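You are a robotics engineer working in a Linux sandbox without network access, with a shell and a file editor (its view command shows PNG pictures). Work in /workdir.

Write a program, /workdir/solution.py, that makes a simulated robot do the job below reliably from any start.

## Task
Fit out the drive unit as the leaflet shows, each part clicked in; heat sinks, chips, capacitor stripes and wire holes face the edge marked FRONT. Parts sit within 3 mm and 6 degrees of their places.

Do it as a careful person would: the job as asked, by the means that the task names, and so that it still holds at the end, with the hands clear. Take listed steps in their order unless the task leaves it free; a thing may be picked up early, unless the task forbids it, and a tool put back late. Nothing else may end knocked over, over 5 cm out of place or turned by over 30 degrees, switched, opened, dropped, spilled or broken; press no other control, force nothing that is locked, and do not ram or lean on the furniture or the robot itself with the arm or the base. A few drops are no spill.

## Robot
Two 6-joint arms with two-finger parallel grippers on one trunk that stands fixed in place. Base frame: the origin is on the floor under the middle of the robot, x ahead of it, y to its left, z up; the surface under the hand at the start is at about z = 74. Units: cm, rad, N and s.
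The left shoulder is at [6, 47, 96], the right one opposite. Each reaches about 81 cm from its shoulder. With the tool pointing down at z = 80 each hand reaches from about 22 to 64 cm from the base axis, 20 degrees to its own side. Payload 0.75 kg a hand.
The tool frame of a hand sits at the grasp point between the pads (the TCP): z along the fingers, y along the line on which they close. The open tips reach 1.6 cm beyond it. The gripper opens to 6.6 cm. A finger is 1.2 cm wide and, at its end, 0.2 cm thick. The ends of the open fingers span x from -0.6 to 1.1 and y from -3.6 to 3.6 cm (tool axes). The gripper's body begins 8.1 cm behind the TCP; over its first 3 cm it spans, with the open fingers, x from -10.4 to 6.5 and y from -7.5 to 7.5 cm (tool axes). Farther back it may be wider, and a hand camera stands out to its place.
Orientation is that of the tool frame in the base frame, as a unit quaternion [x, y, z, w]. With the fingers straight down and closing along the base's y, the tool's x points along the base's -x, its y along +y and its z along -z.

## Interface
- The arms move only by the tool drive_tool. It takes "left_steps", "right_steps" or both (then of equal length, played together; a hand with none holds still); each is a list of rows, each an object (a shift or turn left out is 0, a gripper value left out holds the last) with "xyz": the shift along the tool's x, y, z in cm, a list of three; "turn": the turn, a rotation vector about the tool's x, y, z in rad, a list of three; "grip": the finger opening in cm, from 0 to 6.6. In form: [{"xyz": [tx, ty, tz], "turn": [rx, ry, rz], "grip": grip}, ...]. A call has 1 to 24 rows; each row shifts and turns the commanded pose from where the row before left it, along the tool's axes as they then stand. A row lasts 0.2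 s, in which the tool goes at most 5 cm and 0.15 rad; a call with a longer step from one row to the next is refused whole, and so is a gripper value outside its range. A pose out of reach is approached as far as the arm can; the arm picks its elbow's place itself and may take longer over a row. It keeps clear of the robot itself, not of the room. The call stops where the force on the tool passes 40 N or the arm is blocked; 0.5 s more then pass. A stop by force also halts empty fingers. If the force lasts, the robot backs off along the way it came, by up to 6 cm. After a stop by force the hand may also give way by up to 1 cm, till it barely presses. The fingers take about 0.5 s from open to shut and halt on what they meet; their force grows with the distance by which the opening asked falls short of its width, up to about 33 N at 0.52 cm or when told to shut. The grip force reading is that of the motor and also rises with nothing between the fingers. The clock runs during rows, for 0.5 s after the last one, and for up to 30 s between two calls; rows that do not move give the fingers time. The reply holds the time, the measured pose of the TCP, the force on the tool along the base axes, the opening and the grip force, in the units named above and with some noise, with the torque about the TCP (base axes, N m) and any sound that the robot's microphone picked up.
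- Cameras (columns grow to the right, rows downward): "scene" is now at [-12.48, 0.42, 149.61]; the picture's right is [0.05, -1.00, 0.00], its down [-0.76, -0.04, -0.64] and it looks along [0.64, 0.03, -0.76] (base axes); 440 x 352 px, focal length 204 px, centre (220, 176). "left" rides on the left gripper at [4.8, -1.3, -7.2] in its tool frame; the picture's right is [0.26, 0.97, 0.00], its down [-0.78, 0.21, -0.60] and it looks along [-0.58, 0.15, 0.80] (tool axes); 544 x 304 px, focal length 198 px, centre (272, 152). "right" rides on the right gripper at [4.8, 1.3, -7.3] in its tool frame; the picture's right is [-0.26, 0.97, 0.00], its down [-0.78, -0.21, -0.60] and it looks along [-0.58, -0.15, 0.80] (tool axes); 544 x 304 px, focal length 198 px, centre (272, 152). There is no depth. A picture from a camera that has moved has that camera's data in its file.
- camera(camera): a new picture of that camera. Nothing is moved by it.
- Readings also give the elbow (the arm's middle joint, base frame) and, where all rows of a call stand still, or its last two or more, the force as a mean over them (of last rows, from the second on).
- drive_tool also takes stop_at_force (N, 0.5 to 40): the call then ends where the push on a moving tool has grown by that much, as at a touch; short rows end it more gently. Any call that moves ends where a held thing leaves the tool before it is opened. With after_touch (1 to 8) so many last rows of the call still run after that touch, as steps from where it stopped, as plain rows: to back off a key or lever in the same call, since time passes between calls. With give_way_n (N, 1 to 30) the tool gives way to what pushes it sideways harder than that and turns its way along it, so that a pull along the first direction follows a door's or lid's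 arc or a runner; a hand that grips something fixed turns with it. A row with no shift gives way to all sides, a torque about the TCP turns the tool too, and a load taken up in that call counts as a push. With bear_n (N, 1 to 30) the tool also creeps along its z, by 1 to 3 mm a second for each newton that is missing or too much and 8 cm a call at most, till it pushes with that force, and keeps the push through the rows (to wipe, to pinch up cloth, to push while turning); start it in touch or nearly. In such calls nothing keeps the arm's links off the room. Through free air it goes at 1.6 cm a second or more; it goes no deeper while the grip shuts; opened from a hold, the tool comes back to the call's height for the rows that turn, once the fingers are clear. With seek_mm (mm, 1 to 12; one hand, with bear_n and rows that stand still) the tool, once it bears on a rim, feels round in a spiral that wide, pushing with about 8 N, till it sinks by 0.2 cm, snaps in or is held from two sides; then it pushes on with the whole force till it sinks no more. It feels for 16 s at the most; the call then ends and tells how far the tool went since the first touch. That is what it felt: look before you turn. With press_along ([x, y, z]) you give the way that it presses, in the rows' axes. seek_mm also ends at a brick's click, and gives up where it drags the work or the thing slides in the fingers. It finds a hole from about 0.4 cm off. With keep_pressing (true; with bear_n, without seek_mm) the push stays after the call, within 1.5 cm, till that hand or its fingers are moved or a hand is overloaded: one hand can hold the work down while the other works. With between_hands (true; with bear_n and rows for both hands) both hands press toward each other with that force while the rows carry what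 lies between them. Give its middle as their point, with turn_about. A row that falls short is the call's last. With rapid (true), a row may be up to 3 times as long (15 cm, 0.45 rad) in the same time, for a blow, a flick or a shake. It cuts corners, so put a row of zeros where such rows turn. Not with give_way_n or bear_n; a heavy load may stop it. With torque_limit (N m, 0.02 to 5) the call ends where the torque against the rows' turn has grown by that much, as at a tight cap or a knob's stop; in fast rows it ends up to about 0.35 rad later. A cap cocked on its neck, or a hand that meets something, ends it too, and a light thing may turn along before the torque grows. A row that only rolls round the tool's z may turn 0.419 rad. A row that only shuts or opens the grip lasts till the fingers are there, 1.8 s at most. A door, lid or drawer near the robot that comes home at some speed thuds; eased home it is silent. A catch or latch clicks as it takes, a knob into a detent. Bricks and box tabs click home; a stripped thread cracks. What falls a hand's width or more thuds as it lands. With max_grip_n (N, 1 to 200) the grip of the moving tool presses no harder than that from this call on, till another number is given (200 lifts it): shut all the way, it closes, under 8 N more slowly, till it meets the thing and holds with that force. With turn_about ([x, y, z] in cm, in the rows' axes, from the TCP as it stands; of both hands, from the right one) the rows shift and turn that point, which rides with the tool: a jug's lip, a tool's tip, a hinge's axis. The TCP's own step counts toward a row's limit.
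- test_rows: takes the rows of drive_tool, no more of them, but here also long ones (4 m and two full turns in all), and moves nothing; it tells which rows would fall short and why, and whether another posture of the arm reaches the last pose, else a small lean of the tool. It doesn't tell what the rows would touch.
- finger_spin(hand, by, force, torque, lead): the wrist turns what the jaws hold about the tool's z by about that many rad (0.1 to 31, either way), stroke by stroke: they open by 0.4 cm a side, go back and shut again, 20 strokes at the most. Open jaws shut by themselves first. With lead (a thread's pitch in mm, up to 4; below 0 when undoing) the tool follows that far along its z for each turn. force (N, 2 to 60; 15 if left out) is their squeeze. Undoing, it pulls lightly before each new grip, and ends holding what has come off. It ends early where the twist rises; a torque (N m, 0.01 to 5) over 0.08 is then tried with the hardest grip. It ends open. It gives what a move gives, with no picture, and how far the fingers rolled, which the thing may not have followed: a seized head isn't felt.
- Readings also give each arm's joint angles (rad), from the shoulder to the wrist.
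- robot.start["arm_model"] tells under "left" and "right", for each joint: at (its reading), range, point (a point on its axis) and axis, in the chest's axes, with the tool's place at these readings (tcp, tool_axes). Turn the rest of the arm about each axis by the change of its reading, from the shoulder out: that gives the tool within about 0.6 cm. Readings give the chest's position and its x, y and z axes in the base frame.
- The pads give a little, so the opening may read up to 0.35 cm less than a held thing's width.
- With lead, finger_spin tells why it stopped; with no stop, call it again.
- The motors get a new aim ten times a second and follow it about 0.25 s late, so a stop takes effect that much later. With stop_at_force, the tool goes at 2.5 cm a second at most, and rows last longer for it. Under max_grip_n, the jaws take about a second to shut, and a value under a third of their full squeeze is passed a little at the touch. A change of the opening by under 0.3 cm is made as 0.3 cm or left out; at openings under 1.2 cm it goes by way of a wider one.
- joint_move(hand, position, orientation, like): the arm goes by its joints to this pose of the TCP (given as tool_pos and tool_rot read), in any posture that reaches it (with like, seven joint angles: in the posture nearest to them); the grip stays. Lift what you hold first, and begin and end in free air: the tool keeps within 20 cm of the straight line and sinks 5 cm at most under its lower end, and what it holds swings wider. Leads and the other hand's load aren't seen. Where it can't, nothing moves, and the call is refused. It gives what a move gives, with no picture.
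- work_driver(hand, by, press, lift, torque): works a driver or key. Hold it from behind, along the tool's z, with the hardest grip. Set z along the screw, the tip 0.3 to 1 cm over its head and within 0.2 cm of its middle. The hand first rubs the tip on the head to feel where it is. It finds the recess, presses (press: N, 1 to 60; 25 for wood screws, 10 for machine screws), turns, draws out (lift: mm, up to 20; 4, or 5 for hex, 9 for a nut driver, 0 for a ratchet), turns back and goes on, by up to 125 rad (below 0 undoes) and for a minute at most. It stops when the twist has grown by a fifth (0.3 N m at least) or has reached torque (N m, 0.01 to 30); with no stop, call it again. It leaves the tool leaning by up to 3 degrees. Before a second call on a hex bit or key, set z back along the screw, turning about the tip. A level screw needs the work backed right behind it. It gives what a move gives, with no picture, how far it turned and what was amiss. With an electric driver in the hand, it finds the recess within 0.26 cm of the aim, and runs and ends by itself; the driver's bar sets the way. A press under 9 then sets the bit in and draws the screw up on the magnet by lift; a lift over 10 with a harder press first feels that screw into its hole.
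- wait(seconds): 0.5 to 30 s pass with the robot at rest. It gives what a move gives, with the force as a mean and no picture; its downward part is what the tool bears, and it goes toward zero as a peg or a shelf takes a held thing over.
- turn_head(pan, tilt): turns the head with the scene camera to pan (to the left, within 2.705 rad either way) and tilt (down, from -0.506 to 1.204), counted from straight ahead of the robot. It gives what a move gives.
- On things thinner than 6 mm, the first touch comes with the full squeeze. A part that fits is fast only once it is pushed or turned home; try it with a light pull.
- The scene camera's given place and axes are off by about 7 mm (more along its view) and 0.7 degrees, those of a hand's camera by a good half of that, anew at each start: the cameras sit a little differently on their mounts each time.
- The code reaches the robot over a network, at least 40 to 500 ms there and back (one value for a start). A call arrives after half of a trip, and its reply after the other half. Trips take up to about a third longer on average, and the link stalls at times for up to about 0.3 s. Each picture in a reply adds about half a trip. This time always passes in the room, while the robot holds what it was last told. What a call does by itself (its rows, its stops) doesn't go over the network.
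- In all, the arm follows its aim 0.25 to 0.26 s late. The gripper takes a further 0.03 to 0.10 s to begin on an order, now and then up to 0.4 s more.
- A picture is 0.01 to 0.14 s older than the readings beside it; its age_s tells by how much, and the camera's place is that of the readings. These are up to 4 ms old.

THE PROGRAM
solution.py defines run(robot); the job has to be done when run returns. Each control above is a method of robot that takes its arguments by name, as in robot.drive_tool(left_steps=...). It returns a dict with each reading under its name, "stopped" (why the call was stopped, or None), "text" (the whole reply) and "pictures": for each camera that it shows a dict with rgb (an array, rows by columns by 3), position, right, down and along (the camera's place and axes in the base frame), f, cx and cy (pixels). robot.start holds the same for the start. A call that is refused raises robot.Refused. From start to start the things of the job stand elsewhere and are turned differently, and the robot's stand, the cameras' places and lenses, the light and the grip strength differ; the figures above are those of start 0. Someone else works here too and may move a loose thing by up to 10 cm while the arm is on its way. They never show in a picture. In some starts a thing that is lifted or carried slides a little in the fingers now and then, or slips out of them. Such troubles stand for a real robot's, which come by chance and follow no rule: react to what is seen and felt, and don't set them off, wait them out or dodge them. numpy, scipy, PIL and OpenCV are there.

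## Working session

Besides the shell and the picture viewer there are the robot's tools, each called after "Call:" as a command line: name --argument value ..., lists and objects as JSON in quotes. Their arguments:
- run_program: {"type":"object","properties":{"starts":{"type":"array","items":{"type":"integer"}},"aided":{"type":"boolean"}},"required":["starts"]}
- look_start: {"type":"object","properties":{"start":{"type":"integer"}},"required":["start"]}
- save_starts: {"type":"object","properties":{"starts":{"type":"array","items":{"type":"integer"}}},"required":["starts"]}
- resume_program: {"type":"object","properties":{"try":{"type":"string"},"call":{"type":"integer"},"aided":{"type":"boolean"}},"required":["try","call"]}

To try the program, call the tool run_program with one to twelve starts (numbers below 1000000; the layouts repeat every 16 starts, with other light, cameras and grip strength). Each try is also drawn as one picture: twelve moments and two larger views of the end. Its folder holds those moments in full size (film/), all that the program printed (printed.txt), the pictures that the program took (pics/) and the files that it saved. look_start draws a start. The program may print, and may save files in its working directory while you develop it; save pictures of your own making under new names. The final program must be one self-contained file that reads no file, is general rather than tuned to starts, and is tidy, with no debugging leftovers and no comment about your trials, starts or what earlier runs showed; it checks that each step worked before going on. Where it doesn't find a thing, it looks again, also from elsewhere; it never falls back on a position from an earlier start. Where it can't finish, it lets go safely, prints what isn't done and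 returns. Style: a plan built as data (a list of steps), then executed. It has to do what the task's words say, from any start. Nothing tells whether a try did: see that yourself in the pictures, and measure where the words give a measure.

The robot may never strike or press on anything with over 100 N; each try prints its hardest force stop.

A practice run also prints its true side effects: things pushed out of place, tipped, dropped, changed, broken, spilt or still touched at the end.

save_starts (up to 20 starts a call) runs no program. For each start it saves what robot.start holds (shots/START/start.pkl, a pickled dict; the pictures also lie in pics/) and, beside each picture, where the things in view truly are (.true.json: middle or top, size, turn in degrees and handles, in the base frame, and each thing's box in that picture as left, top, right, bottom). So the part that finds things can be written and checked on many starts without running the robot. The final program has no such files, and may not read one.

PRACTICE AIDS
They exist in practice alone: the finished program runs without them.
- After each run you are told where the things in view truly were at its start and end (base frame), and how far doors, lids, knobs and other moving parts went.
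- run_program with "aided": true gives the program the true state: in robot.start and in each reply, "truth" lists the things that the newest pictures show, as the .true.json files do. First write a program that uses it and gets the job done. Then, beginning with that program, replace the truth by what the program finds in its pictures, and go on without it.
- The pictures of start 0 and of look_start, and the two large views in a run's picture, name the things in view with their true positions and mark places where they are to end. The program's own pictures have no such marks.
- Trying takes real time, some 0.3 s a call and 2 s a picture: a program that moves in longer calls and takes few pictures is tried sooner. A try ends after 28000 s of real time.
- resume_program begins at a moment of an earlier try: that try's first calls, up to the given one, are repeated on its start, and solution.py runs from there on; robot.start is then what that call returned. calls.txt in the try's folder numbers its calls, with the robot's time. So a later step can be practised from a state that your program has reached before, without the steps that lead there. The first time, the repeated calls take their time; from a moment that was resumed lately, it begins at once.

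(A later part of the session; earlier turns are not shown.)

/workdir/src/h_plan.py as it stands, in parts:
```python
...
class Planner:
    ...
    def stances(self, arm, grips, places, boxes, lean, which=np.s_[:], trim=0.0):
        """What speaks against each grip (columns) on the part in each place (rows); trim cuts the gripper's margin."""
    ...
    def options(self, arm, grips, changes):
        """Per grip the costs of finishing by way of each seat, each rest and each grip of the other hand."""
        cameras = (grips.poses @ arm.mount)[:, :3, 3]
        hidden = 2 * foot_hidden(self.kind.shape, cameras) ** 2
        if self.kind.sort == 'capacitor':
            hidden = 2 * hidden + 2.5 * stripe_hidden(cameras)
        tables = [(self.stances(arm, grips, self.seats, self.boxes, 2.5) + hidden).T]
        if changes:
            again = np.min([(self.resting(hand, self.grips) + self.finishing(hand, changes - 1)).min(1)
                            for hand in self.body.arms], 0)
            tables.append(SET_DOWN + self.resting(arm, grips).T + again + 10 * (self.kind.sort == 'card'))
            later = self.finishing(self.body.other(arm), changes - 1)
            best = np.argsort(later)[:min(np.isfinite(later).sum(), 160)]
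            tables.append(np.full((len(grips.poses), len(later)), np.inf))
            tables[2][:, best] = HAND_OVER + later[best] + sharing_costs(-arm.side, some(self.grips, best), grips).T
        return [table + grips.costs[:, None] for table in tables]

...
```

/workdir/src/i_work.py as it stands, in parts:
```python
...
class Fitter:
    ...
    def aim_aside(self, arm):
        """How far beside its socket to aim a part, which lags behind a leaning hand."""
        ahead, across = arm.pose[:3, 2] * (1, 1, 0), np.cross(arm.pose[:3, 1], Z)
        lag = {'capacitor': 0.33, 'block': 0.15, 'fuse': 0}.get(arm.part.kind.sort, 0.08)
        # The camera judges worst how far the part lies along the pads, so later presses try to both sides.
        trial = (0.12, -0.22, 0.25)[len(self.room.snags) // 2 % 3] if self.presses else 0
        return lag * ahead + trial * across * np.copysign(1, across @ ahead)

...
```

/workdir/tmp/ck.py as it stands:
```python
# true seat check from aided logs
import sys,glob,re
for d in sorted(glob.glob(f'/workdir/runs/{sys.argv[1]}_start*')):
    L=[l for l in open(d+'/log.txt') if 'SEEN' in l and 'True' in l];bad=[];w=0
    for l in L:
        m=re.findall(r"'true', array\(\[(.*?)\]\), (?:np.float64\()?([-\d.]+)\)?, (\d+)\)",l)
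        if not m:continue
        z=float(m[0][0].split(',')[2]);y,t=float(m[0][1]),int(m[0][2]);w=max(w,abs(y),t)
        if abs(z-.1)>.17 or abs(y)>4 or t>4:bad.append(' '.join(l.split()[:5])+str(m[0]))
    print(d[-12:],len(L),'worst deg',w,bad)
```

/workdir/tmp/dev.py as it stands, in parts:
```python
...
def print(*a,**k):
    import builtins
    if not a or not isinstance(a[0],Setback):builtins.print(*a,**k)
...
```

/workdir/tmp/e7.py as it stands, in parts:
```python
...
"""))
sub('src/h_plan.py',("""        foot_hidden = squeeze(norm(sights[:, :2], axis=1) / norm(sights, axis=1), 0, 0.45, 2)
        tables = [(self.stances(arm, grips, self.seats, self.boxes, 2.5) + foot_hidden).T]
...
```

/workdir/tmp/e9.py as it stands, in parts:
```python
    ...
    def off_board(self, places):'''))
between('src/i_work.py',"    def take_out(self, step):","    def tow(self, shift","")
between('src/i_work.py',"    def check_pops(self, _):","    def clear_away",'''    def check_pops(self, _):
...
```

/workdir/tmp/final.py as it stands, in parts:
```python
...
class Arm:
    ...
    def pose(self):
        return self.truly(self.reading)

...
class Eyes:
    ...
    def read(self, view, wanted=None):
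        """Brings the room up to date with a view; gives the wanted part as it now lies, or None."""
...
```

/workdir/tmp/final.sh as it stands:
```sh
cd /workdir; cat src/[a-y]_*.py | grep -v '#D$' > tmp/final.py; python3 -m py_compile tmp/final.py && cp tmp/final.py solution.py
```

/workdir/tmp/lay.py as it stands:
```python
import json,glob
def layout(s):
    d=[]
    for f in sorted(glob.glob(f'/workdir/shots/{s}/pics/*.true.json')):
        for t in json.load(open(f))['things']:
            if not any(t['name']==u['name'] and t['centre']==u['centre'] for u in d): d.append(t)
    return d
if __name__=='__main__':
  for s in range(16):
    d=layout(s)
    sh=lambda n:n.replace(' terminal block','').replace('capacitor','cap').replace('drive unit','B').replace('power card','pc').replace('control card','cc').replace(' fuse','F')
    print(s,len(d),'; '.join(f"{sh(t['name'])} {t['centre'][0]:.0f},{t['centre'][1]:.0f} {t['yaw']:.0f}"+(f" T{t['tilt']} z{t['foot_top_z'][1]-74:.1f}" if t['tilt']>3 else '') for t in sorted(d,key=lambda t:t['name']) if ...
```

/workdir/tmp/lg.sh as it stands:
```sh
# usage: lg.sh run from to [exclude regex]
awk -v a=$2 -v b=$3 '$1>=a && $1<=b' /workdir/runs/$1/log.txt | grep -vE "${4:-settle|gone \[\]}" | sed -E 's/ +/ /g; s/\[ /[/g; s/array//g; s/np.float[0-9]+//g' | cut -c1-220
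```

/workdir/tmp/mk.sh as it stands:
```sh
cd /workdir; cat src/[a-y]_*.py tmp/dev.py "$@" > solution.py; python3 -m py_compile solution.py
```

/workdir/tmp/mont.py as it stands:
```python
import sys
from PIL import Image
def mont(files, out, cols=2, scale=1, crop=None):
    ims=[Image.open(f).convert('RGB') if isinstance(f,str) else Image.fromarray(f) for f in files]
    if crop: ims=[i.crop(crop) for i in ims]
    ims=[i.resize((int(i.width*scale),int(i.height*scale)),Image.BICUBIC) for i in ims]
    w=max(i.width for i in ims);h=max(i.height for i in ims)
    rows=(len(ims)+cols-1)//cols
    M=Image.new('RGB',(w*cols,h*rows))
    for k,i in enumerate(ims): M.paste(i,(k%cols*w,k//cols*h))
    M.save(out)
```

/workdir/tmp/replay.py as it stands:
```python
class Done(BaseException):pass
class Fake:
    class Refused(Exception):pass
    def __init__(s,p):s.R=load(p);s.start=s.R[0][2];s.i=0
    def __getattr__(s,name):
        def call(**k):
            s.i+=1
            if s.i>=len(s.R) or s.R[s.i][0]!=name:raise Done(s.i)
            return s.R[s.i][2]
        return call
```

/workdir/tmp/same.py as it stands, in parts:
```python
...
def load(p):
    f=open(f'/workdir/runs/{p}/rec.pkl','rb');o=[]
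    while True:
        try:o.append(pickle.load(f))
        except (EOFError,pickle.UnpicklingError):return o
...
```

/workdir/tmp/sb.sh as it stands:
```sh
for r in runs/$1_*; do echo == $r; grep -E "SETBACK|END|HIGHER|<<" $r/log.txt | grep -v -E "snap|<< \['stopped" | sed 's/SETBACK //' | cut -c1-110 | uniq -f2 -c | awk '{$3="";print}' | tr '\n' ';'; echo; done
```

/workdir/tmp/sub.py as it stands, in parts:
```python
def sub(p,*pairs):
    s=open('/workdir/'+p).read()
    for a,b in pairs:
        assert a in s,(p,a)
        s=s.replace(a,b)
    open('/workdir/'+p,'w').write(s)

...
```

```bash
cd /workdir; python3 - <<'E'
import pickle,numpy as np
np.set_printoptions(precision=2,suppress=True)
A=pickle.load(open('tmp/herr.pkl','rb'))
for a in A:
    if 'fuse' not in a['name'] and a['name'] not in('capacitor','control card') and (not a['ok'] or a['n']>1):print(a['run'],a['call'],a['name'][:6],a['n'],a['ok'],'p',a['pinch'],'est',a['est'][:3],'true',a['true'],a['tilt'],'ahead',np.linalg.inv(a['hold'])[:2,2],'lean',round(a['lean']))
for k in('relay','choke','capac','power','control','block'):print(k,np.sort([round(a['lean']) for a in A if k in a['name']])[-8:])
E
```

```text
027_start82 354 relay 1 False p 0 est [-0.13 -0.29  0.88] true [ 0.2 -0.2  1.2] 11 ahead [ 0.01 -0.77] lean 50
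027_start82 418 relay 2 True p 0 est [-0.01  0.06 -0.  ] true [ 0.  -0.2  0. ] 1 ahead [0.   0.25] lean 14
027_start84 308 relay 1 False p 0 est [-0.07  0.01  0.96] true [-0.01 -0.27  0.7 ] 2 ahead [-0.01 -0.51] lean 31
027_start84 393 relay 2 True p 0 est [-0.03 -0.07 -0.05] true [-0.   -0.17  0.  ] 1 ahead [ 0.   -0.25] lean 14
029_start118 210 power  1 False p 0 est [ 0.19 -0.   -0.46] true [ 0.17 -0.31 -0.3 ] 14 ahead [-0.01  0.66] lean 43
029_start118 293 power  2 True p 1 est [0.16 0.05 0.14] true [ 0.05 -0.8   0.1 ] 2 ahead [-0.   -0.01] lean 1
031_start139 651 3-way  1 False p 0 est [0.06 0.05 0.39] true [-0.08 -0.26  0.2 ] 6 ahead [-0.    0.05] lean 4
031_start139 676 3-way  2 True p 0 est [0.04 0.05 0.15] true [-0.02 -0.18  0.1 ] 3 ahead [0.01 0.04] lean 4
031_start140 298 relay 1 False p 0 est [-0.05 -0.03  0.51] true [ 0.  -0.2  0.5] 0 ahead [ 0.01 -0.7 ] lean 45
031_start140 332 relay 2 True p 0 est [-0.03 -0.06 -0.06] true [ 0.  -0.1  0.1] 3 ahead [ 0.  -0.7] lean 43
relay [50 50 50 51 51 51 51 52]
choke [30 30 30 30 31 36 38 38]
capac [30 32 34 36 36 37 39 40]
power [45 45 45 45 46 46 46 47]
control [40 40 40 41 41 41 41 42]
block [33 35 36 38 38 38 38 40]
```

```bash
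cd /workdir && grep -n "TRIES" src/*.py tmp/dev.py; PYTHONPATH=tmp python3 - <<'E'
from sub import *
sub('src/i_work.py',
("""        ahead, across = arm.pose[:3, 2] * (1, 1, 0), np.cross(arm.pose[:3, 1], Z)
        lag =""","""        lag ="""),
("(0.12, -0.22, 0.25)[","(0, -0.18, 0.18)["),
("return lag * ahead + trial * across * np.copysign(1, across @ ahead)","return lag * arm.pose[:3, 2] * (1, 1, 0) + trial * np.cross(arm.pose[:3, 1], Z)"))
sub('src/h_plan.py',
("""        tables = [(self.stances(arm, grips, self.seats, self.boxes, 2.5) + hidden).T]
""","""        # A hand that leans far over cocks the part in its socket.
        cocking = 25 * (grips.poses[:, 2, 2] + 0.61).clip(0, 0.2)
        tables = [(self.stances(arm, grips, self.seats, self.boxes, 2.5) + hidden + cocking).T]
"""))
E
sh tmp/lg.sh 032_start156 0 200 "settle|gone \[\]|board|tray|hold|wanted|slot" | grep -B14 "0.2 \]), " | cut -c1-170 | tail -16; sh tmp/lg.sh 029_start118 283 295 "settle|gone \[\]|board|tray|hold|wanted|slot"
```

```text
src/i_work.py:3:TRIES = 16
src/i_work.py:358:        for count in range(4 * TRIES):
src/i_work.py:367:                if setbacks == TRIES:
tmp/dev.py:39:    global REC,TRIES
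tmp/dev.py:40:    TRIES=10
283 519 press [0.24 0.04 0.74] load 3.29 4.7 0.04
284 520 press [0.23 0.04 0.73] load 3.58 4.6 0.04
285 522 press [0.12 -0.02 0.76] load 0.0 -0.1 0.04
286 523 press [0.12 -0.01 0.76] load 2.0 2.0 0.22
287 524 press [0.14 -0.02 0.76] load 4.03 4.9 0.22
288 525 press [0.13 -0.02 0.73] load 5.4 5.4 0.3
289 526 press [0.01 -0.05 0.55] load 8.07 9.4 0.45
290 527 press [-0.04 -0.06 0.36] load 9.8 9.8 0.45
291 528 << ['heard: snap']
291 528 press [-0.13 -0.11 0.14] load 11.93 14.2 0.45
293 530 SEEN power card True [0.16 0.05 0.14 0.84 -1.85 0.71] lean 0.75 [('true', ([0.05, -0.8 , 0.1 ]), 1.0, 2)]
295 534 STEP Step(part='control card', x=10.1, y=7.2) cpu 53.22
295 534 plan 1 5.62 pick 0.78 skew 0.0 left close[-1. 0. 0.] along[0. 0.61 -0.79] tip[0. 0.3 3.6]
```

```bash
cd /workdir && sed -i 's/    TRIES=10/    TRIES=16/' tmp/dev.py; grep "SEEN power" runs/032_start156/log.txt | sed -E 's/ +/ /g'; n=$(grep "SEEN power" runs/032_start156/log.txt | tail -1 | cut -d' ' -f1); sh tmp/lg.sh 032_start156 $((n-9)) $n; python3 - <<'E'
exec(open('tmp/lib.py').read())
R=load('032_start156')
print([t for t in R[0][2]['truth'] if 'card' in t['name']][:1])
for r in R[::-1]:
    c=[t for t in r[2].get('truth',[]) if t['name']=='power card']
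    if len(c)==3:print(*c,sep='\n');break
E
```

```text
92 139 SEEN power card True [ 0.04 0.05 -0.11 -0.33 0.36 0.41] lean 16.07 [('true', array([-0. , -0.6, 0. ]), 1.0, 0)]
126 178 SEEN power card True [ 0.08 0. -0.06 -0.33 0.06 0.28] lean 29.02 [('true', array([ 0. , -0.6, 0. ]), 1.0, 0)]
168 229 SEEN power card True [-0.18 0.02 -0.01 -1.05 0.94 0.97] lean 44.29 [('true', array([-0.1, -0.6, 0.2]), 1.0, 3)]
159 220 press [0.06 -0.03 0.54] load 4.43 5.6 0.22
160 221 press [0.03 0.02 0.53] load 4.1 4.1 0.3
161 222 press [0.03 0.01 0.54] load 5.5 5.5 0.3
162 223 press [0.03 0.01 0.52] load 8.14 10.4 0.45
163 225 press [0.03 0.12 0.36] load 9.9 12.7 0.45
164 226 press [0.05 0.13 0.25] load 11.95 12.4 0.45
165 227 << ['heard: snap']
165 227 press [0.01 0.24 -0.03] load 12.5 12.5 0.45
166 228 press [0.02 0.22 -0.03] load 15.26 16.0 0.45
168 229 SEEN power card True [-0.18 0.02 -0.01 -1.05 0.94 0.97] lean 44.29 [('true', ([-0.1, -0.6, 0.2]), 1.0, 3)]
[{'name': 'power card', 'centre': [52.5, 32.0, 77.0], 'size': [5.4, 1.2, 5.2], 'yaw': -90.0, 'tilt': 2, 'foot_top_z': [74.4, 79.6]}]
{'name': 'power card', 'centre': [50.6, -8.1, 79.4], 'size': [5.4, 1.2, 5.2], 'yaw': -89.0, 'tilt': 3, 'foot_top_z': [76.6, 82.1]}
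{'name': 'power card', 'centre': [50.5, 5.0, 79.2], 'size': [5.4, 1.2, 5.2], 'yaw': -89.0, 'tilt': 0, 'foot_top_z': [76.6, 81.8]}
{'name': 'power card', 'centre': [50.5, -1.6, 79.2], 'size': [5.4, 1.2, 5.2], 'yaw': -89.0, 'tilt': 0, 'foot_top_z': [76.6, 81.8]}
```

```bash
cd /workdir && sh tmp/final.sh && python3 tmp/unused.py; awk 'length>120' solution.py; sh tmp/mk.sh && cp -r src /tmp/src_035; df -h /workdir | tail -1
```

```text
undefined set()
/dev/vda        252G   21G   61G  26% /
```

Call:
run_program --starts '[160,161,162,163,164,165,166,167,168,169,170,171]' --aided true

```text
start 160: the program ran to its end; ended at 1682 s after 911 calls; force stops 0; side effects: none; picture: runs/035_start160/film.png
truly, at the start (base frame, cm): drive unit middle [45.5, -5.2, 76.0], turned 83.0 degrees; power card middle [47.5, 32.0, 77.0], turned -90.0 degrees; power card middle [47.5, 25.0, 77.0], turned -90.0 degrees; power card middle [47.5, 18.0, 77.0], turned -90.0 degrees; control card middle [42.0, 22.0, 77.0], turned -90.0 degrees; relay middle [60.1, 22.6, 75.8], turned -44.0 degrees; relay middle [46.0, 44.2, 75.8], turned 81.0 degrees; capacitor middle [43.1, -25.4, 76.0], turned 152.0 degrees; capacitor middle [31.8, -43.5, 76.0], turned 93.0 degrees; choke middle [39.8, -44.5, 75.2], turned 73.0 degrees; choke middle [47.1, -43.6, 75.2], turned 61.0 degrees; blue fuse middle [24.3, 34.8, 74.4], turned -80.0 degrees; red fuse middle [38.7, 35.4, 75.7], turned 0.0 degrees; three-way terminal block middle [30.9, -14.5, 75.3], turned -171.0 degrees; five-way terminal block middle [61.1, -36.0, 75.3], turned 155.0 degrees; two-way terminal block middle [25.2, -25.3, 75.3], turned 149.0 degrees
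truly, at the end (base frame, cm): drive unit middle [45.6, -5.2, 76.0], turned 83.0 degrees; power card middle [38.7, -7.9, 79.2], turned 84.0 degrees; power card middle [38.0, -14.4, 79.2], turned 84.0 degrees; power card middle [39.5, -1.3, 79.3], turned 83.0 degrees; control card middle [39.9, 5.6, 79.2], turned 84.0 degrees; relay middle [42.9, -11.2, 78.4], turned -96.0 degrees; relay middle [42.3, -15.9, 78.4], turned 84.0 degrees; choke middle [48.6, -1.1, 77.9], turned -6.0 degrees; choke middle [49.3, 4.7, 77.9], turned 83.0 degrees; blue fuse middle [47.0, -16.5, 78.3], turned 84.0 degrees; red fuse middle [47.5, -11.7, 78.3], turned 84.0 degrees; five-way terminal block middle [52.4, -10.0, 78.0], turned 84.0 degrees; two-way terminal block middle [53.2, -3.6, 78.0], turned 83.0 degrees; four-way terminal block middle [53.9, 2.9, 78.0], turned 83.0 degrees
All parts are clicked in.

start 161: the program ran to its end; ended at 1277 s after 752 calls; force stops 0; side effects: none; picture: runs/035_start161/film.png
truly, at the start (base frame, cm): drive unit middle [43.0, -2.7, 76.0], turned 3.0 degrees; power card middle [47.5, 32.0, 77.0], turned -90.0 degrees; power card middle [47.5, 25.0, 77.0], turned -90.0 degrees; power card middle [47.5, 18.0, 77.0], turned -90.0 degrees; control card middle [42.0, 22.0, 77.0], turned -90.0 degrees; relay middle [57.1, 20.9, 75.8], turned 76.0 degrees; relay middle [24.1, -2.4, 75.8], turned -76.0 degrees; relay middle [60.4, 16.2, 75.8], turned -83.0 degrees; capacitor middle [54.9, -20.5, 76.0], turned -159.0 degrees; capacitor middle [54.9, -30.5, 76.0], turned 100.0 degrees; choke middle [27.9, -17.0, 75.2], turned 44.0 degrees; choke middle [27.6, -33.1, 75.2], turned 169.0 degrees; blue fuse middle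 [53.2, 15.5, 74.4], turned 99.0 degrees; red fuse middle [24.0, 42.8, 74.4], turned -87.0 degrees; yellow fuse middle [40.5, 12.5, 74.5], turned 2.0 degrees; three-way terminal block middle [32.7, -32.1, 75.3], turned -137.0 degrees
truly, at the end (base frame, cm): drive unit middle [43.0, -2.7, 76.0], turned 3.0 degrees; power card middle [32.7, 3.3, 79.2], turned 3.0 degrees; power card middle [39.3, 3.6, 79.2], turned 3.0 degrees; power card middle [45.8, 3.9, 79.2], turned 3.0 degrees; control card middle [52.7, 4.7, 79.2], turned 2.0 degrees; relay middle [41.5, -0.8, 78.5], turned 2.0 degrees; relay middle [31.9, -1.3, 78.5], turned 3.0 degrees; relay middle [36.7, -1.0, 78.5], turned -176.0 degrees; capacitor middle [53.1, 0.0, 78.7], turned 2.0 degrees; capacitor middle [47.3, -0.3, 78.7], turned 3.0 degrees; choke middle [53.4, -4.8, 77.9], turned -87.0 degrees; choke middle [47.6, -5.0, 77.9], turned 3.0 degrees; red fuse middle [36.9, -5.7, 78.3], turned -176.0 degrees; three-way terminal block middle [32.6, -10.6, 78.0], turned 3.0 degrees; five-way terminal block middle [39.3, -10.3, 78.0], turned 3.0 degrees; four-way terminal block middle [52.3, -9.6, 78.0], turned 3.0 degrees
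All parts are clicked in.

start 162: the program ran to its end; ended at 1089 s after 802 calls; force stops 0; side effects: none; picture: runs/035_start162/film.png
truly, at the start (base frame, cm): drive unit middle [49.0, -5.0, 76.0], turned -90.0 degrees; power card middle [57.5, 32.0, 77.0], turned -90.0 degrees; power card middle [57.5, 25.0, 77.0], turned -90.0 degrees; power card middle [57.5, 18.0, 77.0], turned -90.0 degrees; control card middle [52.0, 22.0, 77.0], turned -90.0 degrees; relay middle [71.4, 17.4, 75.8], turned 91.0 degrees; relay middle [76.5, 28.6, 75.8], turned -70.0 degrees; relay middle [35.8, 14.5, 74.9], turned -175.0 degrees; capacitor middle [59.3, -22.5, 76.0], turned -161.0 degrees; capacitor middle [49.0, -23.9, 76.0], turned -56.0 degrees; choke middle [48.0, -38.2, 75.2], turned -149.0 degrees; choke middle [58.4, -36.5, 75.2], turned -146.0 degrees; blue fuse middle [31.8, 30.7, 74.4], turned 59.0 degrees; red fuse middle [29.7, 3.4, 74.4], turned 102.0 degrees; yellow fuse middle [48.3, 43.0, 74.4], turned -34.0 degrees; three-way terminal block middle [64.0, -19.4, 75.3], turned -162.0 degrees
truly, at the end (base frame, cm): drive unit middle [48.9, -4.7, 76.0], turned -90.0 degrees; power card middle [55.4, -1.3, 79.2], turned -89.0 degrees; power card middle [55.4, -7.9, 79.2], turned -90.0 degrees; power card middle [55.4, 5.3, 79.3], turned -89.0 degrees; control card middle [55.8, -14.8, 79.2], turned -90.0 degrees; relay middle [50.9, 1.5, 78.4], turned 89.0 degrees; relay middle [50.9, -3.3, 78.5], turned -91.0 degrees; relay middle [50.8, 6.3, 78.5], turned -88.0 degrees; capacitor middle [51.2, -15.0, 78.7], turned -90.0 degrees; capacitor middle [51.1, -9.2, 78.7], turned -89.0 degrees; choke middle [46.3, -9.2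, 77.9], turned 90.0 degrees; choke middle [46.4, -15.0, 77.9], turned 91.0 degrees; blue fuse middle [46.1, 6.3, 78.3], turned 89.0 degrees; red fuse middle [46.2, 1.5, 78.3], turned 89.0 degrees; yellow fuse middle [46.2, -3.3, 78.3], turned 89.0 degrees; three-way terminal block middle [41.4, 6.1, 78.0], turned -90.0 degrees
All parts are clicked in.

start 163: the program ran to its end; ended at 1328 s after 935 calls; force stops 0; side effects: none; picture: runs/035_start163/film.png
truly, at the start (base frame, cm): drive unit middle [48.0, 2.0, 76.0], turned -4.0 degrees; power card middle [57.5, 32.0, 77.0], turned -90.0 degrees; power card middle [57.5, 25.0, 77.0], turned -90.0 degrees; power card middle [57.5, 18.0, 77.0], turned -90.0 degrees; control card middle [52.0, 22.0, 77.0], turned -90.0 degrees; relay middle [67.4, 38.7, 75.8], turned -154.0 degrees; relay middle [55.6, 38.8, 74.9], turned 141.0 degrees; relay middle [48.8, -12.2, 75.8], turned 28.0 degrees; capacitor middle [48.5, -21.7, 76.0], turned -79.0 degrees; capacitor middle [64.8, -28.2, 76.0], turned -121.0 degrees; choke middle [38.2, -33.0, 75.2], turned -49.0 degrees; choke middle [48.5, -35.3, 75.2], turned 28.0 degrees; blue fuse middle [32.0, 21.7, 74.4], turned 124.0 degrees; red fuse middle [62.4, 20.5, 74.4], turned -142.0 degrees; yellow fuse middle [74.9, 31.4, 74.4], turned -31.0 degrees; three-way terminal block middle [54.0, -18.1, 75.3], turned 42.0 degrees
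truly, at the end (base frame, cm): drive unit middle [44.3, 2.0, 76.0], turned -4.0 degrees; power card middle [34.8, 9.1, 79.3], turned -4.0 degrees; power card middle [41.4, 8.7, 79.2], turned -4.0 degrees; power card middle [48.0, 8.3, 79.2], turned -4.0 degrees; relay middle [38.3, 4.4, 78.4], turned 177.0 degrees; relay middle [43.1, 4.1, 78.4], turned -3.0 degrees; relay middle [33.5, 4.7, 78.4], turned -3.0 degrees; capacitor middle [49.0, 3.9, 78.7], turned -3.0 degrees; capacitor middle [54.8, 3.5, 78.7], turned -5.0 degrees; choke middle [48.7, -0.9, 77.9], turned 86.0 degrees; choke middle [54.5, -1.3, 77.9], turned -3.0 degrees; blue fuse middle [33.2, 0.0, 78.3], turned -4.0 degrees; red fuse middle [37.9, -0.3, 78.3], turned -4.0 degrees; yellow fuse middle [42.7, -0.6, 78.3], turned 177.0 degrees; three-way terminal block middle [33.1, -4.7, 78.0], turned -5.0 degrees; five-way terminal block middle [39.9, -5.1, 78.0], turned -3.0 degrees
All parts are clicked in.

start 164: the program ran to its end; ended at 1148 s after 823 calls; force stops 0; side effects: none; picture: runs/035_start164/film.png
truly, at the start (base frame, cm): drive unit middle [47.6, -7.6, 76.0], turned -87.0 degrees; power card middle [57.5, 32.0, 77.0], turned -90.0 degrees; power card middle [57.5, 25.0, 77.0], turned -90.0 degrees; power card middle [57.5, 18.0, 77.0], turned -90.0 degrees; control card middle [52.0, 22.0, 77.0], turned -90.0 degrees; relay middle [33.4, 18.2, 75.8], turned 2.0 degrees; relay middle [45.9, 44.1, 75.8], turned 42.0 degrees; relay middle [65.0, 22.3, 75.8], turned -167.0 degrees; capacitor middle [51.9, -30.8, 76.0], turned 36.0 degrees; capacitor middle [57.2, -27.1, 76.0], turned -85.0 degrees; choke middle [61.9, -44.2, 75.2], turned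 144.0 degrees; blue fuse middle [32.2, -1.6, 74.4], turned 109.0 degrees; red fuse middle [54.7, 11.7, 74.7], turned 65.0 degrees; three-way terminal block middle [71.6, -27.9, 75.3], turned -156.0 degrees; five-way terminal block middle [40.6, -34.4, 75.3], turned -46.0 degrees; two-way terminal block middle [34.3, -41.1, 75.3], turned -37.0 degrees
truly, at the end (base frame, cm): drive unit middle [47.6, -7.6, 76.0], turned -87.0 degrees; power card middle [53.9, -3.9, 79.2], turned -87.0 degrees; power card middle [53.7, 2.6, 79.2], turned -87.0 degrees; power card middle [54.2, -10.5, 79.2], turned -88.0 degrees; control card middle [54.9, -17.4, 79.2], turned -88.0 degrees; relay middle [49.3, -1.3, 78.4], turned -89.0 degrees; relay middle [49.5, -6.1, 78.4], turned -88.0 degrees; capacitor middle [50.0, -12.0, 78.7], turned -87.0 degrees; capacitor middle [50.3, -17.8, 78.7], turned -88.0 degrees; choke middle [45.5, -18.0, 77.9], turned -176.0 degrees; choke middle [45.2, -12.2, 77.9], turned 2.0 degrees; red fuse middle [44.6, -1.6, 78.3], turned 92.0 degrees; yellow fuse middle [44.8, -6.3, 78.3], turned -87.0 degrees; five-way terminal block middle [40.0, -4.0, 78.0], turned -88.0 degrees; two-way terminal block middle [40.3, -10.5, 78.0], turned -87.0 degrees; four-way terminal block middle [40.6, -16.9, 78.0], turned -88.0 degrees
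All parts are clicked in.

start 165: the program ran to its end; ended at 1699 s after 1126 calls; force stops 0; side effects: none; picture: runs/035_start165/film.png
truly, at the start (base frame, cm): drive unit middle [45.3, -4.8, 76.0], turned -90.0 degrees; power card middle [52.5, 32.0, 77.0], turned -90.0 degrees; power card middle [52.5, 25.0, 77.0], turned -90.0 degrees; power card middle [52.5, 18.0, 77.0], turned -90.0 degrees; control card middle [47.0, 22.0, 77.0], turned -90.0 degrees; relay middle [60.1, 12.5, 75.8], turned 99.0 degrees; relay middle [60.9, -8.3, 75.8], turned 100.0 degrees; relay middle [37.8, 11.4, 75.4], turned 1.0 degrees; capacitor middle [49.3, -25.3, 76.0], turned -153.0 degrees; capacitor middle [44.7, -44.5, 76.0], turned -95.0 degrees; choke middle [27.2, -6.1, 75.2], turned -158.0 degrees; choke middle [41.7, -27.4, 75.2], turned 94.0 degrees; blue fuse middle [58.8, 22.5, 74.4], turned -7.0 degrees; red fuse middle [49.1, 44.2, 74.4], turned -48.0 degrees; yellow fuse middle [66.4, 26.5, 74.4], turned -20.0 degrees; three-way terminal block middle [53.3, -32.9, 75.3], turned 142.0 degrees
truly, at the end (base frame, cm): drive unit middle [45.3, -4.8, 76.0], turned -90.0 degrees; power card middle [51.8, -1.4, 79.2], turned -89.0 degrees; power card middle [51.8, 5.1, 79.3], turned -90.0 degrees; power card middle [51.8, -8.0, 79.2], turned -91.0 degrees; control card middle [52.1, -14.9, 79.3], turned -91.0 degrees; relay middle [47.3, 6.2, 78.4], turned 89.0 degrees; relay middle [47.3, 1.4, 78.4], turned 90.0 degrees; relay middle [47.3, -3.4, 78.4], turned -91.0 degrees; capacitor middle [47.5, -9.3, 78.7], turned -90.0 degrees; capacitor middle [47.4, -15.1, 78.7], turned -86.0 degrees; choke middle [42.6, -15.0,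 77.9], turned 89.0 degrees; choke middle [42.7, -9.2, 77.9], turned 90.0 degrees; red fuse middle [42.6, 1.5, 78.3], turned 88.0 degrees; yellow fuse middle [42.6, -3.3, 78.3], turned 91.0 degrees; three-way terminal block middle [37.9, 6.1, 78.0], turned -91.0 degrees; five-way terminal block middle [37.9, -0.7, 78.0], turned -91.0 degrees
All parts are clicked in.

start 166: the program ran to its end; ended at 1314 s after 898 calls; force stops 0; side effects: none; picture: runs/035_start166/film.png
truly, at the start (base frame, cm): drive unit middle [50.8, -2.8, 76.0], turned -165.0 degrees; power card middle [57.5, 32.0, 77.0], turned -90.0 degrees; power card middle [57.5, 25.0, 77.0], turned -90.0 degrees; power card middle [57.5, 18.0, 77.0], turned -90.0 degrees; control card middle [52.0, 22.0, 77.0], turned -90.0 degrees; relay middle [36.3, 33.9, 75.8], turned -149.0 degrees; relay middle [62.0, 33.9, 75.8], turned -131.0 degrees; relay middle [51.3, 38.9, 74.9], turned -107.0 degrees; capacitor middle [56.2, -30.4, 76.0], turned -76.0 degrees; capacitor middle [48.0, -38.3, 76.0], turned -96.0 degrees; choke middle [38.1, -21.2, 75.2], turned 52.0 degrees; choke middle [71.7, -31.2, 75.2], turned -82.0 degrees; blue fuse middle [29.0, 19.6, 74.4], turned -156.0 degrees; red fuse middle [71.4, 25.2, 74.4], turned 84.0 degrees; yellow fuse middle [66.3, 16.1, 74.4], turned -75.0 degrees; three-way terminal block middle [40.0, -27.6, 75.3], turned -131.0 degrees
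truly, at the end (base frame, cm): drive unit middle [48.2, -1.6, 76.0], turned -167.0 degrees; power card middle [59.3, -5.7, 79.3], turned -167.0 degrees; power card middle [52.9, -7.1, 79.2], turned -166.0 degrees; power card middle [46.5, -8.6, 79.2], turned -166.0 degrees; control card middle [39.8, -10.4, 79.2], turned -167.0 degrees; relay middle [54.6, -2.1, 78.4], turned 13.0 degrees; relay middle [59.3, -1.1, 78.4], turned -167.0 degrees; relay middle [50.0, -3.2, 78.4], turned 12.0 degrees; capacitor middle [44.3, -4.7, 78.7], turned -166.0 degrees; capacitor middle [38.6, -6.0, 78.7], turned -168.0 degrees; choke middle [43.2, 0.0, 77.9], turned -78.0 degrees; choke middle [37.5, -1.3, 77.9], turned 13.0 degrees; three-way terminal block middle [57.0, 8.1, 78.0], turned -167.0 degrees; five-way terminal block middle [50.4, 6.5, 78.0], turned -167.0 degrees; two-way terminal block middle [44.1, 5.1, 78.0], turned -167.0 degrees; four-way terminal block middle [37.7, 3.7, 78.0], turned -167.0 degrees
All parts are clicked in.

start 167: the program ran to its end; ended at 1028 s after 759 calls; force stops 0; side effects: none; picture: runs/035_start167/film.png
truly, at the start (base frame, cm): drive unit middle [29.7, -4.5, 76.0], turned -89.0 degrees; power card middle [42.5, 32.0, 77.0], turned -90.0 degrees; power card middle [42.5, 25.0, 77.0], turned -90.0 degrees; power card middle [42.5, 18.0, 77.0], turned -90.0 degrees; control card middle [37.0, 22.0, 77.0], turned -90.0 degrees; relay middle [57.8, 29.5, 75.8], turned 146.0 degrees; relay middle [51.9, 13.2, 75.8], turned -78.0 degrees; relay middle [34.2, 38.9, 74.9], turned 112.0 degrees; capacitor middle [37.3, -22.8, 76.0], turned 173.0 degrees; capacitor middle [40.2, -34.1, 76.0], turned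 142.0 degrees; choke middle [46.1, -30.4, 75.2], turned 112.0 degrees; choke middle [46.5, -4.6, 75.2], turned 63.0 degrees; blue fuse middle [36.4, 45.4, 74.4], turned 102.0 degrees; red fuse middle [50.0, 25.3, 74.4], turned -114.0 degrees; yellow fuse middle [28.2, 12.9, 74.8], turned -83.0 degrees; three-way terminal block middle [43.0, -23.5, 75.3], turned 179.0 degrees
truly, at the end (base frame, cm): drive unit middle [29.7, -4.5, 76.0], turned -89.0 degrees; power card middle [36.2, -1.0, 79.3], turned -88.0 degrees; power card middle [36.1, 5.6, 79.2], turned -89.0 degrees; power card middle [36.3, -7.6, 79.3], turned -89.0 degrees; control card middle [36.8, -14.4, 79.2], turned -89.0 degrees; relay middle [31.5, 6.6, 78.4], turned -89.0 degrees; relay middle [31.6, 1.8, 78.4], turned 91.0 degrees; relay middle [31.7, -3.0, 78.4], turned -90.0 degrees; capacitor middle [32.1, -14.7, 78.7], turned -89.0 degrees; capacitor middle [32.0, -8.9, 78.7], turned -89.0 degrees; choke middle [27.2, -9.0, 77.9], turned 1.0 degrees; choke middle [27.3, -14.8, 77.9], turned 2.0 degrees; blue fuse middle [26.8, 6.5, 78.3], turned 91.0 degrees; red fuse middle [26.9, 1.7, 78.3], turned 92.0 degrees; yellow fuse middle [27.0, -3.1, 78.3], turned 91.0 degrees; three-way terminal block middle [22.1, 6.2, 78.0], turned -89.0 degrees
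All parts are clicked in.

start 168: the program ran to its end; ended at 1093 s after 780 calls; force stops 0; side effects: none; picture: runs/035_start168/film.png
truly, at the start (base frame, cm): drive unit middle [48.4, -9.9, 76.0], turned 2.0 degrees; power card middle [52.5, 32.0, 77.0], turned -90.0 degrees; power card middle [52.5, 25.0, 77.0], turned -90.0 degrees; power card middle [52.5, 18.0, 77.0], turned -90.0 degrees; control card middle [47.0, 22.0, 77.0], turned -90.0 degrees; relay middle [60.1, 9.2, 75.8], turned 55.0 degrees; relay middle [67.5, 31.7, 75.8], turned -20.0 degrees; relay middle [60.0, 14.9, 75.8], turned -163.0 degrees; capacitor middle [52.1, -29.0, 76.0], turned -139.0 degrees; capacitor middle [44.4, -32.5, 76.0], turned -93.0 degrees; choke middle [40.2, -24.3, 75.2], turned 55.0 degrees; choke middle [67.5, -33.8, 75.2], turned 156.0 degrees; blue fuse middle [42.2, 6.2, 74.4], turned -161.0 degrees; red fuse middle [26.4, 16.0, 74.4], turned -142.0 degrees; yellow fuse middle [50.7, 6.0, 74.4], turned -71.0 degrees; three-way terminal block middle [26.1, -9.2, 75.3], turned 123.0 degrees
truly, at the end (base frame, cm): drive unit middle [48.4, -9.9, 76.0], turned 2.0 degrees; power card middle [44.8, -3.6, 79.2], turned 1.0 degrees; power card middle [51.3, -3.4, 79.3], turned 1.0 degrees; power card middle [38.2, -3.8, 79.2], turned 2.0 degrees; relay middle [42.1, -8.1, 78.4], turned 3.0 degrees; relay middle [46.9, -8.0, 78.4], turned -179.0 degrees; relay middle [37.3, -8.3, 78.4], turned -177.0 degrees; capacitor middle [52.8, -7.6, 78.7], turned 2.0 degrees; capacitor middle [58.6, -7.4, 78.7], turned 2.0 degrees; choke middle [52.9, -12.4, 77.9], turned 2.0 degrees; choke middle [58.7, -12.2, 77.9], turned -179.0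 degrees; yellow fuse middle [47.1, -12.7, 78.3], turned 2.0 degrees; three-way terminal block middle [37.8, -17.7, 78.0], turned 2.0 degrees; five-way terminal block middle [44.6, -17.5, 78.0], turned 2.0 degrees; four-way terminal block middle [57.6, -17.1, 78.0], turned 2.0 degrees
All parts are clicked in.

start 169: the program ran to its end; ended at 1328 s after 841 calls; force stops 0; side effects: none; picture: runs/035_start169/film.png
truly, at the start (base frame, cm): drive unit middle [54.0, 0.5, 76.0], turned -89.0 degrees; power card middle [52.5, 37.0, 77.0], turned -90.0 degrees; power card middle [52.5, 30.0, 77.0], turned -90.0 degrees; power card middle [52.5, 23.0, 77.0], turned -90.0 degrees; control card middle [47.0, 27.0, 77.0], turned -90.0 degrees; relay middle [68.8, 39.5, 75.8], turned 172.0 degrees; relay middle [35.8, 11.7, 75.8], turned -173.0 degrees; relay middle [43.6, 18.2, 76.2], turned 102.0 degrees; capacitor middle [34.3, -12.7, 76.0], turned -45.0 degrees; capacitor middle [56.7, -18.6, 76.0], turned -69.0 degrees; choke middle [57.4, -23.4, 75.2], turned 2.0 degrees; choke middle [26.9, -3.5, 75.2], turned -1.0 degrees; blue fuse middle [26.9, 10.2, 74.4], turned 130.0 degrees; red fuse middle [57.1, 24.9, 75.6], turned 0.0 degrees; yellow fuse middle [34.8, 2.4, 74.4], turned 129.0 degrees; three-way terminal block middle [29.9, -39.0, 75.3], turned -114.0 degrees
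truly, at the end (base frame, cm): drive unit middle [51.1, -0.2, 76.0], turned -87.0 degrees; power card middle [57.1, 10.1, 79.2], turned -87.0 degrees; power card middle [57.5, 3.5, 79.3], turned -86.0 degrees; power card middle [57.8, -3.1, 79.2], turned -88.0 degrees; control card middle [58.5, -9.9, 79.2], turned -88.0 degrees; relay middle [53.1, 1.3, 78.4], turned 93.0 degrees; relay middle [52.8, 6.1, 78.4], turned 93.0 degrees; relay middle [52.6, 10.9, 78.4], turned -87.0 degrees; capacitor middle [53.6, -4.6, 78.7], turned -87.0 degrees; capacitor middle [53.9, -10.4, 78.7], turned -87.0 degrees; choke middle [49.1, -10.6, 77.9], turned -87.0 degrees; choke middle [48.8, -4.8, 77.9], turned -177.0 degrees; blue fuse middle [47.9, 10.6, 78.3], turned 91.0 degrees; red fuse middle [48.1, 5.8, 78.3], turned -86.0 degrees; yellow fuse middle [48.4, 1.0, 78.3], turned 94.0 degrees; three-way terminal block middle [43.2, 10.2, 78.0], turned -88.0 degrees
All parts are clicked in.

start 170: the program ran to its end; ended at 1243 s after 808 calls; force stops 0; side effects: none; picture: runs/035_start170/film.png
truly, at the start (base frame, cm): drive unit middle [43.3, -4.8, 76.0], turned -108.0 degrees; power card middle [57.5, 32.0, 77.0], turned -90.0 degrees; power card middle [57.5, 25.0, 77.0], turned -90.0 degrees; power card middle [57.5, 18.0, 77.0], turned -90.0 degrees; control card middle [52.0, 22.0, 77.0], turned -90.0 degrees; relay middle [34.5, 42.4, 75.8], turned 84.0 degrees; relay middle [64.5, 23.6, 75.8], turned 78.0 degrees; relay middle [61.0, 8.8, 75.8], turned -180.0 degrees; capacitor middle [67.3, -22.7, 76.0], turned 110.0 degrees; capacitor middle [45.4, -36.4, 76.0], turned 76.0 degrees; choke middle [59.8, -26.7, 75.2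], turned 56.0 degrees; choke middle [67.7, -31.1, 75.2], turned 43.0 degrees; blue fuse middle [30.1, 32.3, 74.4], turned -130.0 degrees; red fuse middle [32.3, 15.5, 74.4], turned -52.0 degrees; yellow fuse middle [65.4, 31.8, 74.4], turned 157.0 degrees; three-way terminal block middle [67.3, -15.2, 75.3], turned -180.0 degrees
truly, at the end (base frame, cm): drive unit middle [43.3, -4.8, 76.0], turned -107.0 degrees; power card middle [48.5, -9.8, 79.3], turned -108.0 degrees; power card middle [52.5, 2.8, 79.2], turned -108.0 degrees; power card middle [50.5, -3.5, 79.2], turned -108.0 degrees; control card middle [46.8, -16.5, 79.2], turned -108.0 degrees; relay middle [48.5, 5.1, 78.5], turned -108.0 degrees; relay middle [47.1, 0.5, 78.5], turned 72.0 degrees; relay middle [45.7, -4.1, 78.4], turned 73.0 degrees; capacitor middle [42.3, -15.3, 78.7], turned -108.0 degrees; capacitor middle [44.1, -9.7, 78.7], turned -108.0 degrees; choke middle [39.5, -8.3, 77.9], turned -17.0 degrees; choke middle [37.7, -13.8, 77.9], turned -18.0 degrees; blue fuse middle [44.0, 6.5, 78.3], turned 72.0 degrees; red fuse middle [42.6, 1.9, 78.3], turned 71.0 degrees; yellow fuse middle [41.2, -2.6, 78.3], turned 71.0 degrees; five-way terminal block middle [37.5, 1.2, 78.0], turned -107.0 degrees
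All parts are clicked in.

start 171: the program ran to its end; ended at 1311 s after 853 calls; force stops 0; side effects: none; picture: runs/035_start171/film.png
truly, at the start (base frame, cm): drive unit middle [46.2, -0.5, 76.0], turned 37.0 degrees; power card middle [52.5, 37.0, 77.0], turned -90.0 degrees; power card middle [52.5, 30.0, 77.0], turned -90.0 degrees; power card middle [52.5, 23.0, 77.0], turned -90.0 degrees; control card middle [47.0, 27.0, 77.0], turned -90.0 degrees; relay middle [58.3, 19.7, 75.8], turned -65.0 degrees; relay middle [62.9, 35.9, 75.8], turned 117.0 degrees; relay middle [25.6, 29.5, 75.8], turned 29.0 degrees; capacitor middle [42.4, -23.3, 76.0], turned 176.0 degrees; capacitor middle [49.8, -29.2, 76.0], turned -156.0 degrees; choke middle [53.8, -22.0, 75.2], turned -72.0 degrees; choke middle [36.2, -20.9, 75.2], turned 47.0 degrees; blue fuse middle [36.1, 50.9, 74.4], turned 146.0 degrees; red fuse middle [56.8, 28.6, 74.4], turned 90.0 degrees; three-way terminal block middle [31.2, -32.0, 75.3], turned -121.0 degrees; five-way terminal block middle [33.4, -41.6, 75.3], turned -144.0 degrees
truly, at the end (base frame, cm): drive unit middle [46.3, -0.5, 76.0], turned 37.0 degrees; power card middle [45.0, 6.6, 79.2], turned 36.0 degrees; power card middle [34.4, -1.3, 79.2], turned 37.0 degrees; power card middle [39.7, 2.7, 79.2], turned 37.0 degrees; control card middle [50.3, 11.0, 79.2], turned 37.0 degrees; relay middle [40.1, -2.6, 78.5], turned -143.0 degrees; relay middle [36.2, -5.5, 78.4], turned 37.0 degrees; relay middle [44.0, 0.2, 78.5], turned 38.0 degrees; capacitor middle [48.6, 3.9, 78.7], turned 36.0 degrees; capacitor middle [53.2, 7.4, 78.7], turned 36.0 degrees; choke middle [51.4, 0.1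, 77.9], turned -53.0 degrees; blue fuse middle [39.0, -9.3, 78.3], turned 37.0 degrees; red fuse middle [42.9, -6.4, 78.3], turned 36.0 degrees; yellow fuse middle [46.7, -3.5, 78.3], turned -143.0 degrees; three-way terminal block middle [42.0, -12.9, 78.0], turned 36.0 degrees; five-way terminal block middle [47.5, -8.8, 78.0], turned 37.0 degrees
All parts are clicked in.
```

```bash
cd /workdir; sh tmp/sb.sh 035 | cut -c1-400; python3 tmp/ck.py 035 | grep -v "18 worst deg [0-3]\(.0\)\? \[\]"; python3 tmp/herr.py 035
```

```text
== runs/035_start160
1 490  the choke did not click in;1 911  END [] cpu 72.46;
== runs/035_start161
1 626  the 5-way terminal block is not where it was;1 752  END [] cpu 62.53;
== runs/035_start162
1 211  HIGHER 0.0 -1.54;1 281  the relay may have slid;1 536  HIGHER 0.4 0.73;1 554  the red fuse is not where it was;1 636  the yellow fuse did not click in;1 802  END [] cpu 73.19;
== runs/035_start163
1 81  the power card did not click in;1 497  the fingers missed the choke;1 935  END [] cpu 94.86;
== runs/035_start164
1 219  HIGHER 0.0 -1.54;1 514  the fingers missed the blue fuse;1 518  the blue fuse is not where it was;1 823  END [] cpu 74.56;
== runs/035_start165
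1 109  the power card did not click in;2 126  the power card may have slid;1 175  HIGHER 0.0 -1.31;1 194  the power card did not click in;1 364  HIGHER 0.0 -1.58;1 596  no relay is in sight;1 1066  the 2-way terminal block may have slid;1 1126  END [] cpu 131.81;
== runs/035_start166
1 827  the 2-way terminal block is not where it was;1 898  END [] cpu 75.43;
== runs/035_start167
1 547  the red fuse may have slid;1 759  END [] cpu 71.71;
== runs/035_start168
1 188  the control card may have slid;1 780  END [] cpu 62.21;
== runs/035_start169
1 266  HIGHER 0.0 -1.47;1 776  the 2-way terminal block may have slid;1 841  END [] cpu 60.27;
== runs/035_start170
1 217  HIGHER 0.0 -1.36;1 808  END [] cpu 76.29;
== runs/035_start171
1 318  the capacitor did not click in;1 347  the fingers missed the capacitor;1 349  the capacitor is not where it was;1 853  END [] cpu 67.12;
035_start165 18 worst deg 4.0 []
('block', 0, 1) [48, 48]
('capacitor', 0, 1) [23, 24]
('capacitor', 0, 2) [1, 1]
('card', 0, 1) [34, 36]
('card', 0, 2) [1, 2]
('card', 0, 3) [1, 2]
('choke', 0, 1) [23, 24]
('choke', 0, 2) [1, 1]
('control card', 0, 1) [7, 12]
('control card', 0, 2) [5, 5]
('fuse', 0, 1) [8, 10]
('fuse', 0, 2) [2, 2]
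('fuse', 1, 1) [26, 26]
('relay', 0, 1) [36, 36]
```

```bash
cd /workdir; sh tmp/lg.sh 035_start165 60 270 "settle|gone \[\]|press|board|tray|slot|cost|offered|meeting" | cut -c1-150
```

```text
60 102 blob [50.38 42.42 75.5 ] ('red fuse', ([49.9 , 43.59, 74.48]), 'up', ([0., 1., -0.]), 0.93, 1.3, 1)
60 102 look at [34. -44. 75.5] 0
62 104 blob [41.56 -34.15 75.5 ] None
62 104 look at [48. -44. 75.5] 0
64 107 STEP Step(part='power card', x=-10.0, y=7.2) cpu 14.02
64 107 plan 0 0.93 pick 0.35 skew 0.0 left close[0. 1. 0.] along[0.38 0. -0.92] tip[0.2 -0.5 3.4]
68 116 wanted ('power card', 0.59, 1.2, ([0.53, 0.29, 0.27, 1.64, 0.89, -1.39]), 1)
68 116 blob [59.06 23.64 75.5 ] None
75 125 shut 1.1 1.23 [-0.03 -0.12 0.12 -0.47 0.04 -0.58]
78 129 hold firm 0.59 1268 loose 0.64 1395 [0.37 0.08 -0.17 0.37 -1.31 -0.15]
78 129 move 0 0.55 0
80 132 hold firm 0.63 1679 loose 0.64 1836 [0.22 0. -0.11 -0.27 -0.81 -0.2 ]
83 136 hold firm 0.71 2163 loose 0.71 2163 [0.04 -0. -0.02 -0.06 -0.15 -0.07]
85 139 over [0.04 0.06 1.64 0.07 0.03 -0.13]
106 161 SEEN power card False [-0.86 -0.05 -0.39 -1.56 0.97 0.46] lean 19.96 [('true', ([0.3, -0.5, 0.5]), 0.0, 17)]
109 166 SETBACK the power card did not click in
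113 172 hold firm 0.49 294 loose 0.69 1474 [0.52 -0.01 0.84 1.47 -0.54 0.78]
113 172 hold firm 0.69 1474 loose 0.93 3484 [1.03 -0.1 -0.15 -1.38 -15.47 -1.96]
113 172 INSPECTED [1.92 -0.01 0.85 0.21 -17.98 -0.62]
113 172 move 2 9.22 1003
115 180 hold firm 0.87 4242 loose 0.87 4249 [-0. -0. 0. -0. 0.01 0.01]
122 192 shut 1.1 1.23 [-0.02 -0.05 -0.01 0.01 0.28 -0.13]
126 200 hold firm 0.54 523 loose 0.63 743 [-0.53 -0.03 0.44 -0.33 3.2 -0.62]
126 200 SETBACK the power card may have slid
130 207 hold firm 0.35 318 loose 0.91 1512 [-1.15 -0.12 1.04 -1.99 3.52 -2.23]
130 207 hold firm 0.91 1512 loose 0.77 1253 [-0.11 -0.02 0.04 -0.2 1.49 0.22]
130 207 INSPECTED [-1.41 0.03 1.19 -0.53 2.42 -2.45]
130 207 move 1 4.99 184
132 214 hold firm 0.87 1057 loose 0.81 964 [-0.31 -0.08 0.17 -0.18 2.7 1.05]
142 227 shut 1.1 1.23 [0.14 0.07 0.1 0.01 -0.56 0.32]
146 235 hold firm 0.46 799 loose 0.71 1788 [0.25 -0.03 -1.04 0.06 -3.87 0.12]
146 235 SETBACK the power card may have slid
150 241 hold firm 0.44 1283 loose 0.93 4431 [0.52 -0.06 -1.08 0.06 0.84 0.39]
150 241 hold firm 0.93 4431 loose 0.93 4448 [-0.01 0. 0. 0.03 0.11 -0.02]
150 241 INSPECTED [0.48 -0.05 -1.32 -0.33 1.92 -0.06]
150 241 move 0 1.67 0
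152 247 hold firm 0.87 4040 loose 0.89 4628 [0.4 -0.13 -0.27 -1.14 -3.64 0.3 ]
154 250 hold firm 0.9 4382 loose 0.91 4553 [0.22 -0.04 -0.13 -0.27 -2.2 0.25]
155 252 over [-0.05 0.14 1.74 0.16 -0.26 0.3 ]
175 272 SEEN power card False [-0.28 0.04 -0.15 -0.18 0.53 1.39] lean 39.41 [('true', ([0.3, -0.6, 0.5]), 1.0, 17)]
175 272 HIGHER 0.0 -1.31
192 290 SEEN power card False [-0.17 0.08 -0.19 -0.36 -0.35 1.43] lean 40.23 [('true', ([0.3, -0.5, 0.5]), 1.0, 17)]
194 294 SETBACK the power card did not click in
198 300 hold firm 0.57 360 loose 0.6 384 [-0.13 0.02 0.13 0.08 1.77 -0.11]
198 300 hold firm 0.57 360 loose 0.68 834 [0.82 0.06 0.3 0.42 -10.84 0.68]
198 300 INSPECTED [1.09 -0.03 0.59 -1.05 -14.45 0.24]
198 300 move 1 3.87 0
200 306 hold firm 0.86 4132 loose 0.85 4220 [0.04 -0. 0.01 -0.02 -0.5 0. ]
202 308 hold firm 0.89 4120 loose 0.89 4133 [0.02 -0. 0.01 -0.02 -0.2 0.01]
203 310 over [0.07 0.07 1.84 0.37 0.07 -0.01]
219 327 << ['heard: snap']
222 330 SEEN power card True [0.12 -0.05 -0.05 0.05 0.38 -0.12] lean 21.8 [('true', ([0.1, -0.7, 0.1]), 0.0, 2)]
224 333 STEP Step(part='power card', x=-3.4, y=7.2) cpu 28.93
224 333 plan 0 2.67 pick 0.72 skew 0.0 left close[0. 1. 0.] along[0.61 0. -0.79] tip[0.3 -0.5 3.5]
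227 340 wanted ('power card', 0.93, 3.8, ([0.58, -0.09, 0.18, 0.98, -0.85, 0.2 ]), 1)
234 348 shut 1.1 1.23 [0.07 -0.03 0.09 -0.26 -0.06 -0.57]
237 352 hold firm 0.87 2927 loose 0.87 2924 [-0. 0. -0. 0. 0.01 0.03]
237 352 move 0 1.75 0
239 356 hold firm 0.85 2906 loose 0.81 2605 [-0.09 -0.01 0.02 0. 0.15 0.2 ]
242 360 hold firm 0.75 2554 loose 0.74 2547 [-0.04 -0.01 0.01 -0. 0.09 0.12]
243 362 over [-0.03 -0.05 1.93 0.02 -0.07 0.13]
256 376 << ['heard: snap']
259 378 SEEN power card True [0.01 -0.03 0. -0.49 -0.08 1.1 ] lean 38.04 [('true', ([0. , -0.7, 0. ]), 1.0, 0)]
261 381 STEP Step(part='power card', x=3.2, y=7.2) cpu 30.48
261 381 plan 1 6.45 pick 0.44 skew 0.0 left close[0. -1. 0.] along[0.61 0. -0.79] tip[-1.3 -0.5 3.5]
264 390 wanted ('power card', 0.97, 3.6, ([-0.09, 0.37, 0.39, 0.31, 1.21, 1.93]), 1)
269 397 shut 1.1 1.23 [-0.1 -0. -0.03 0.09 0.29 0.02]
```

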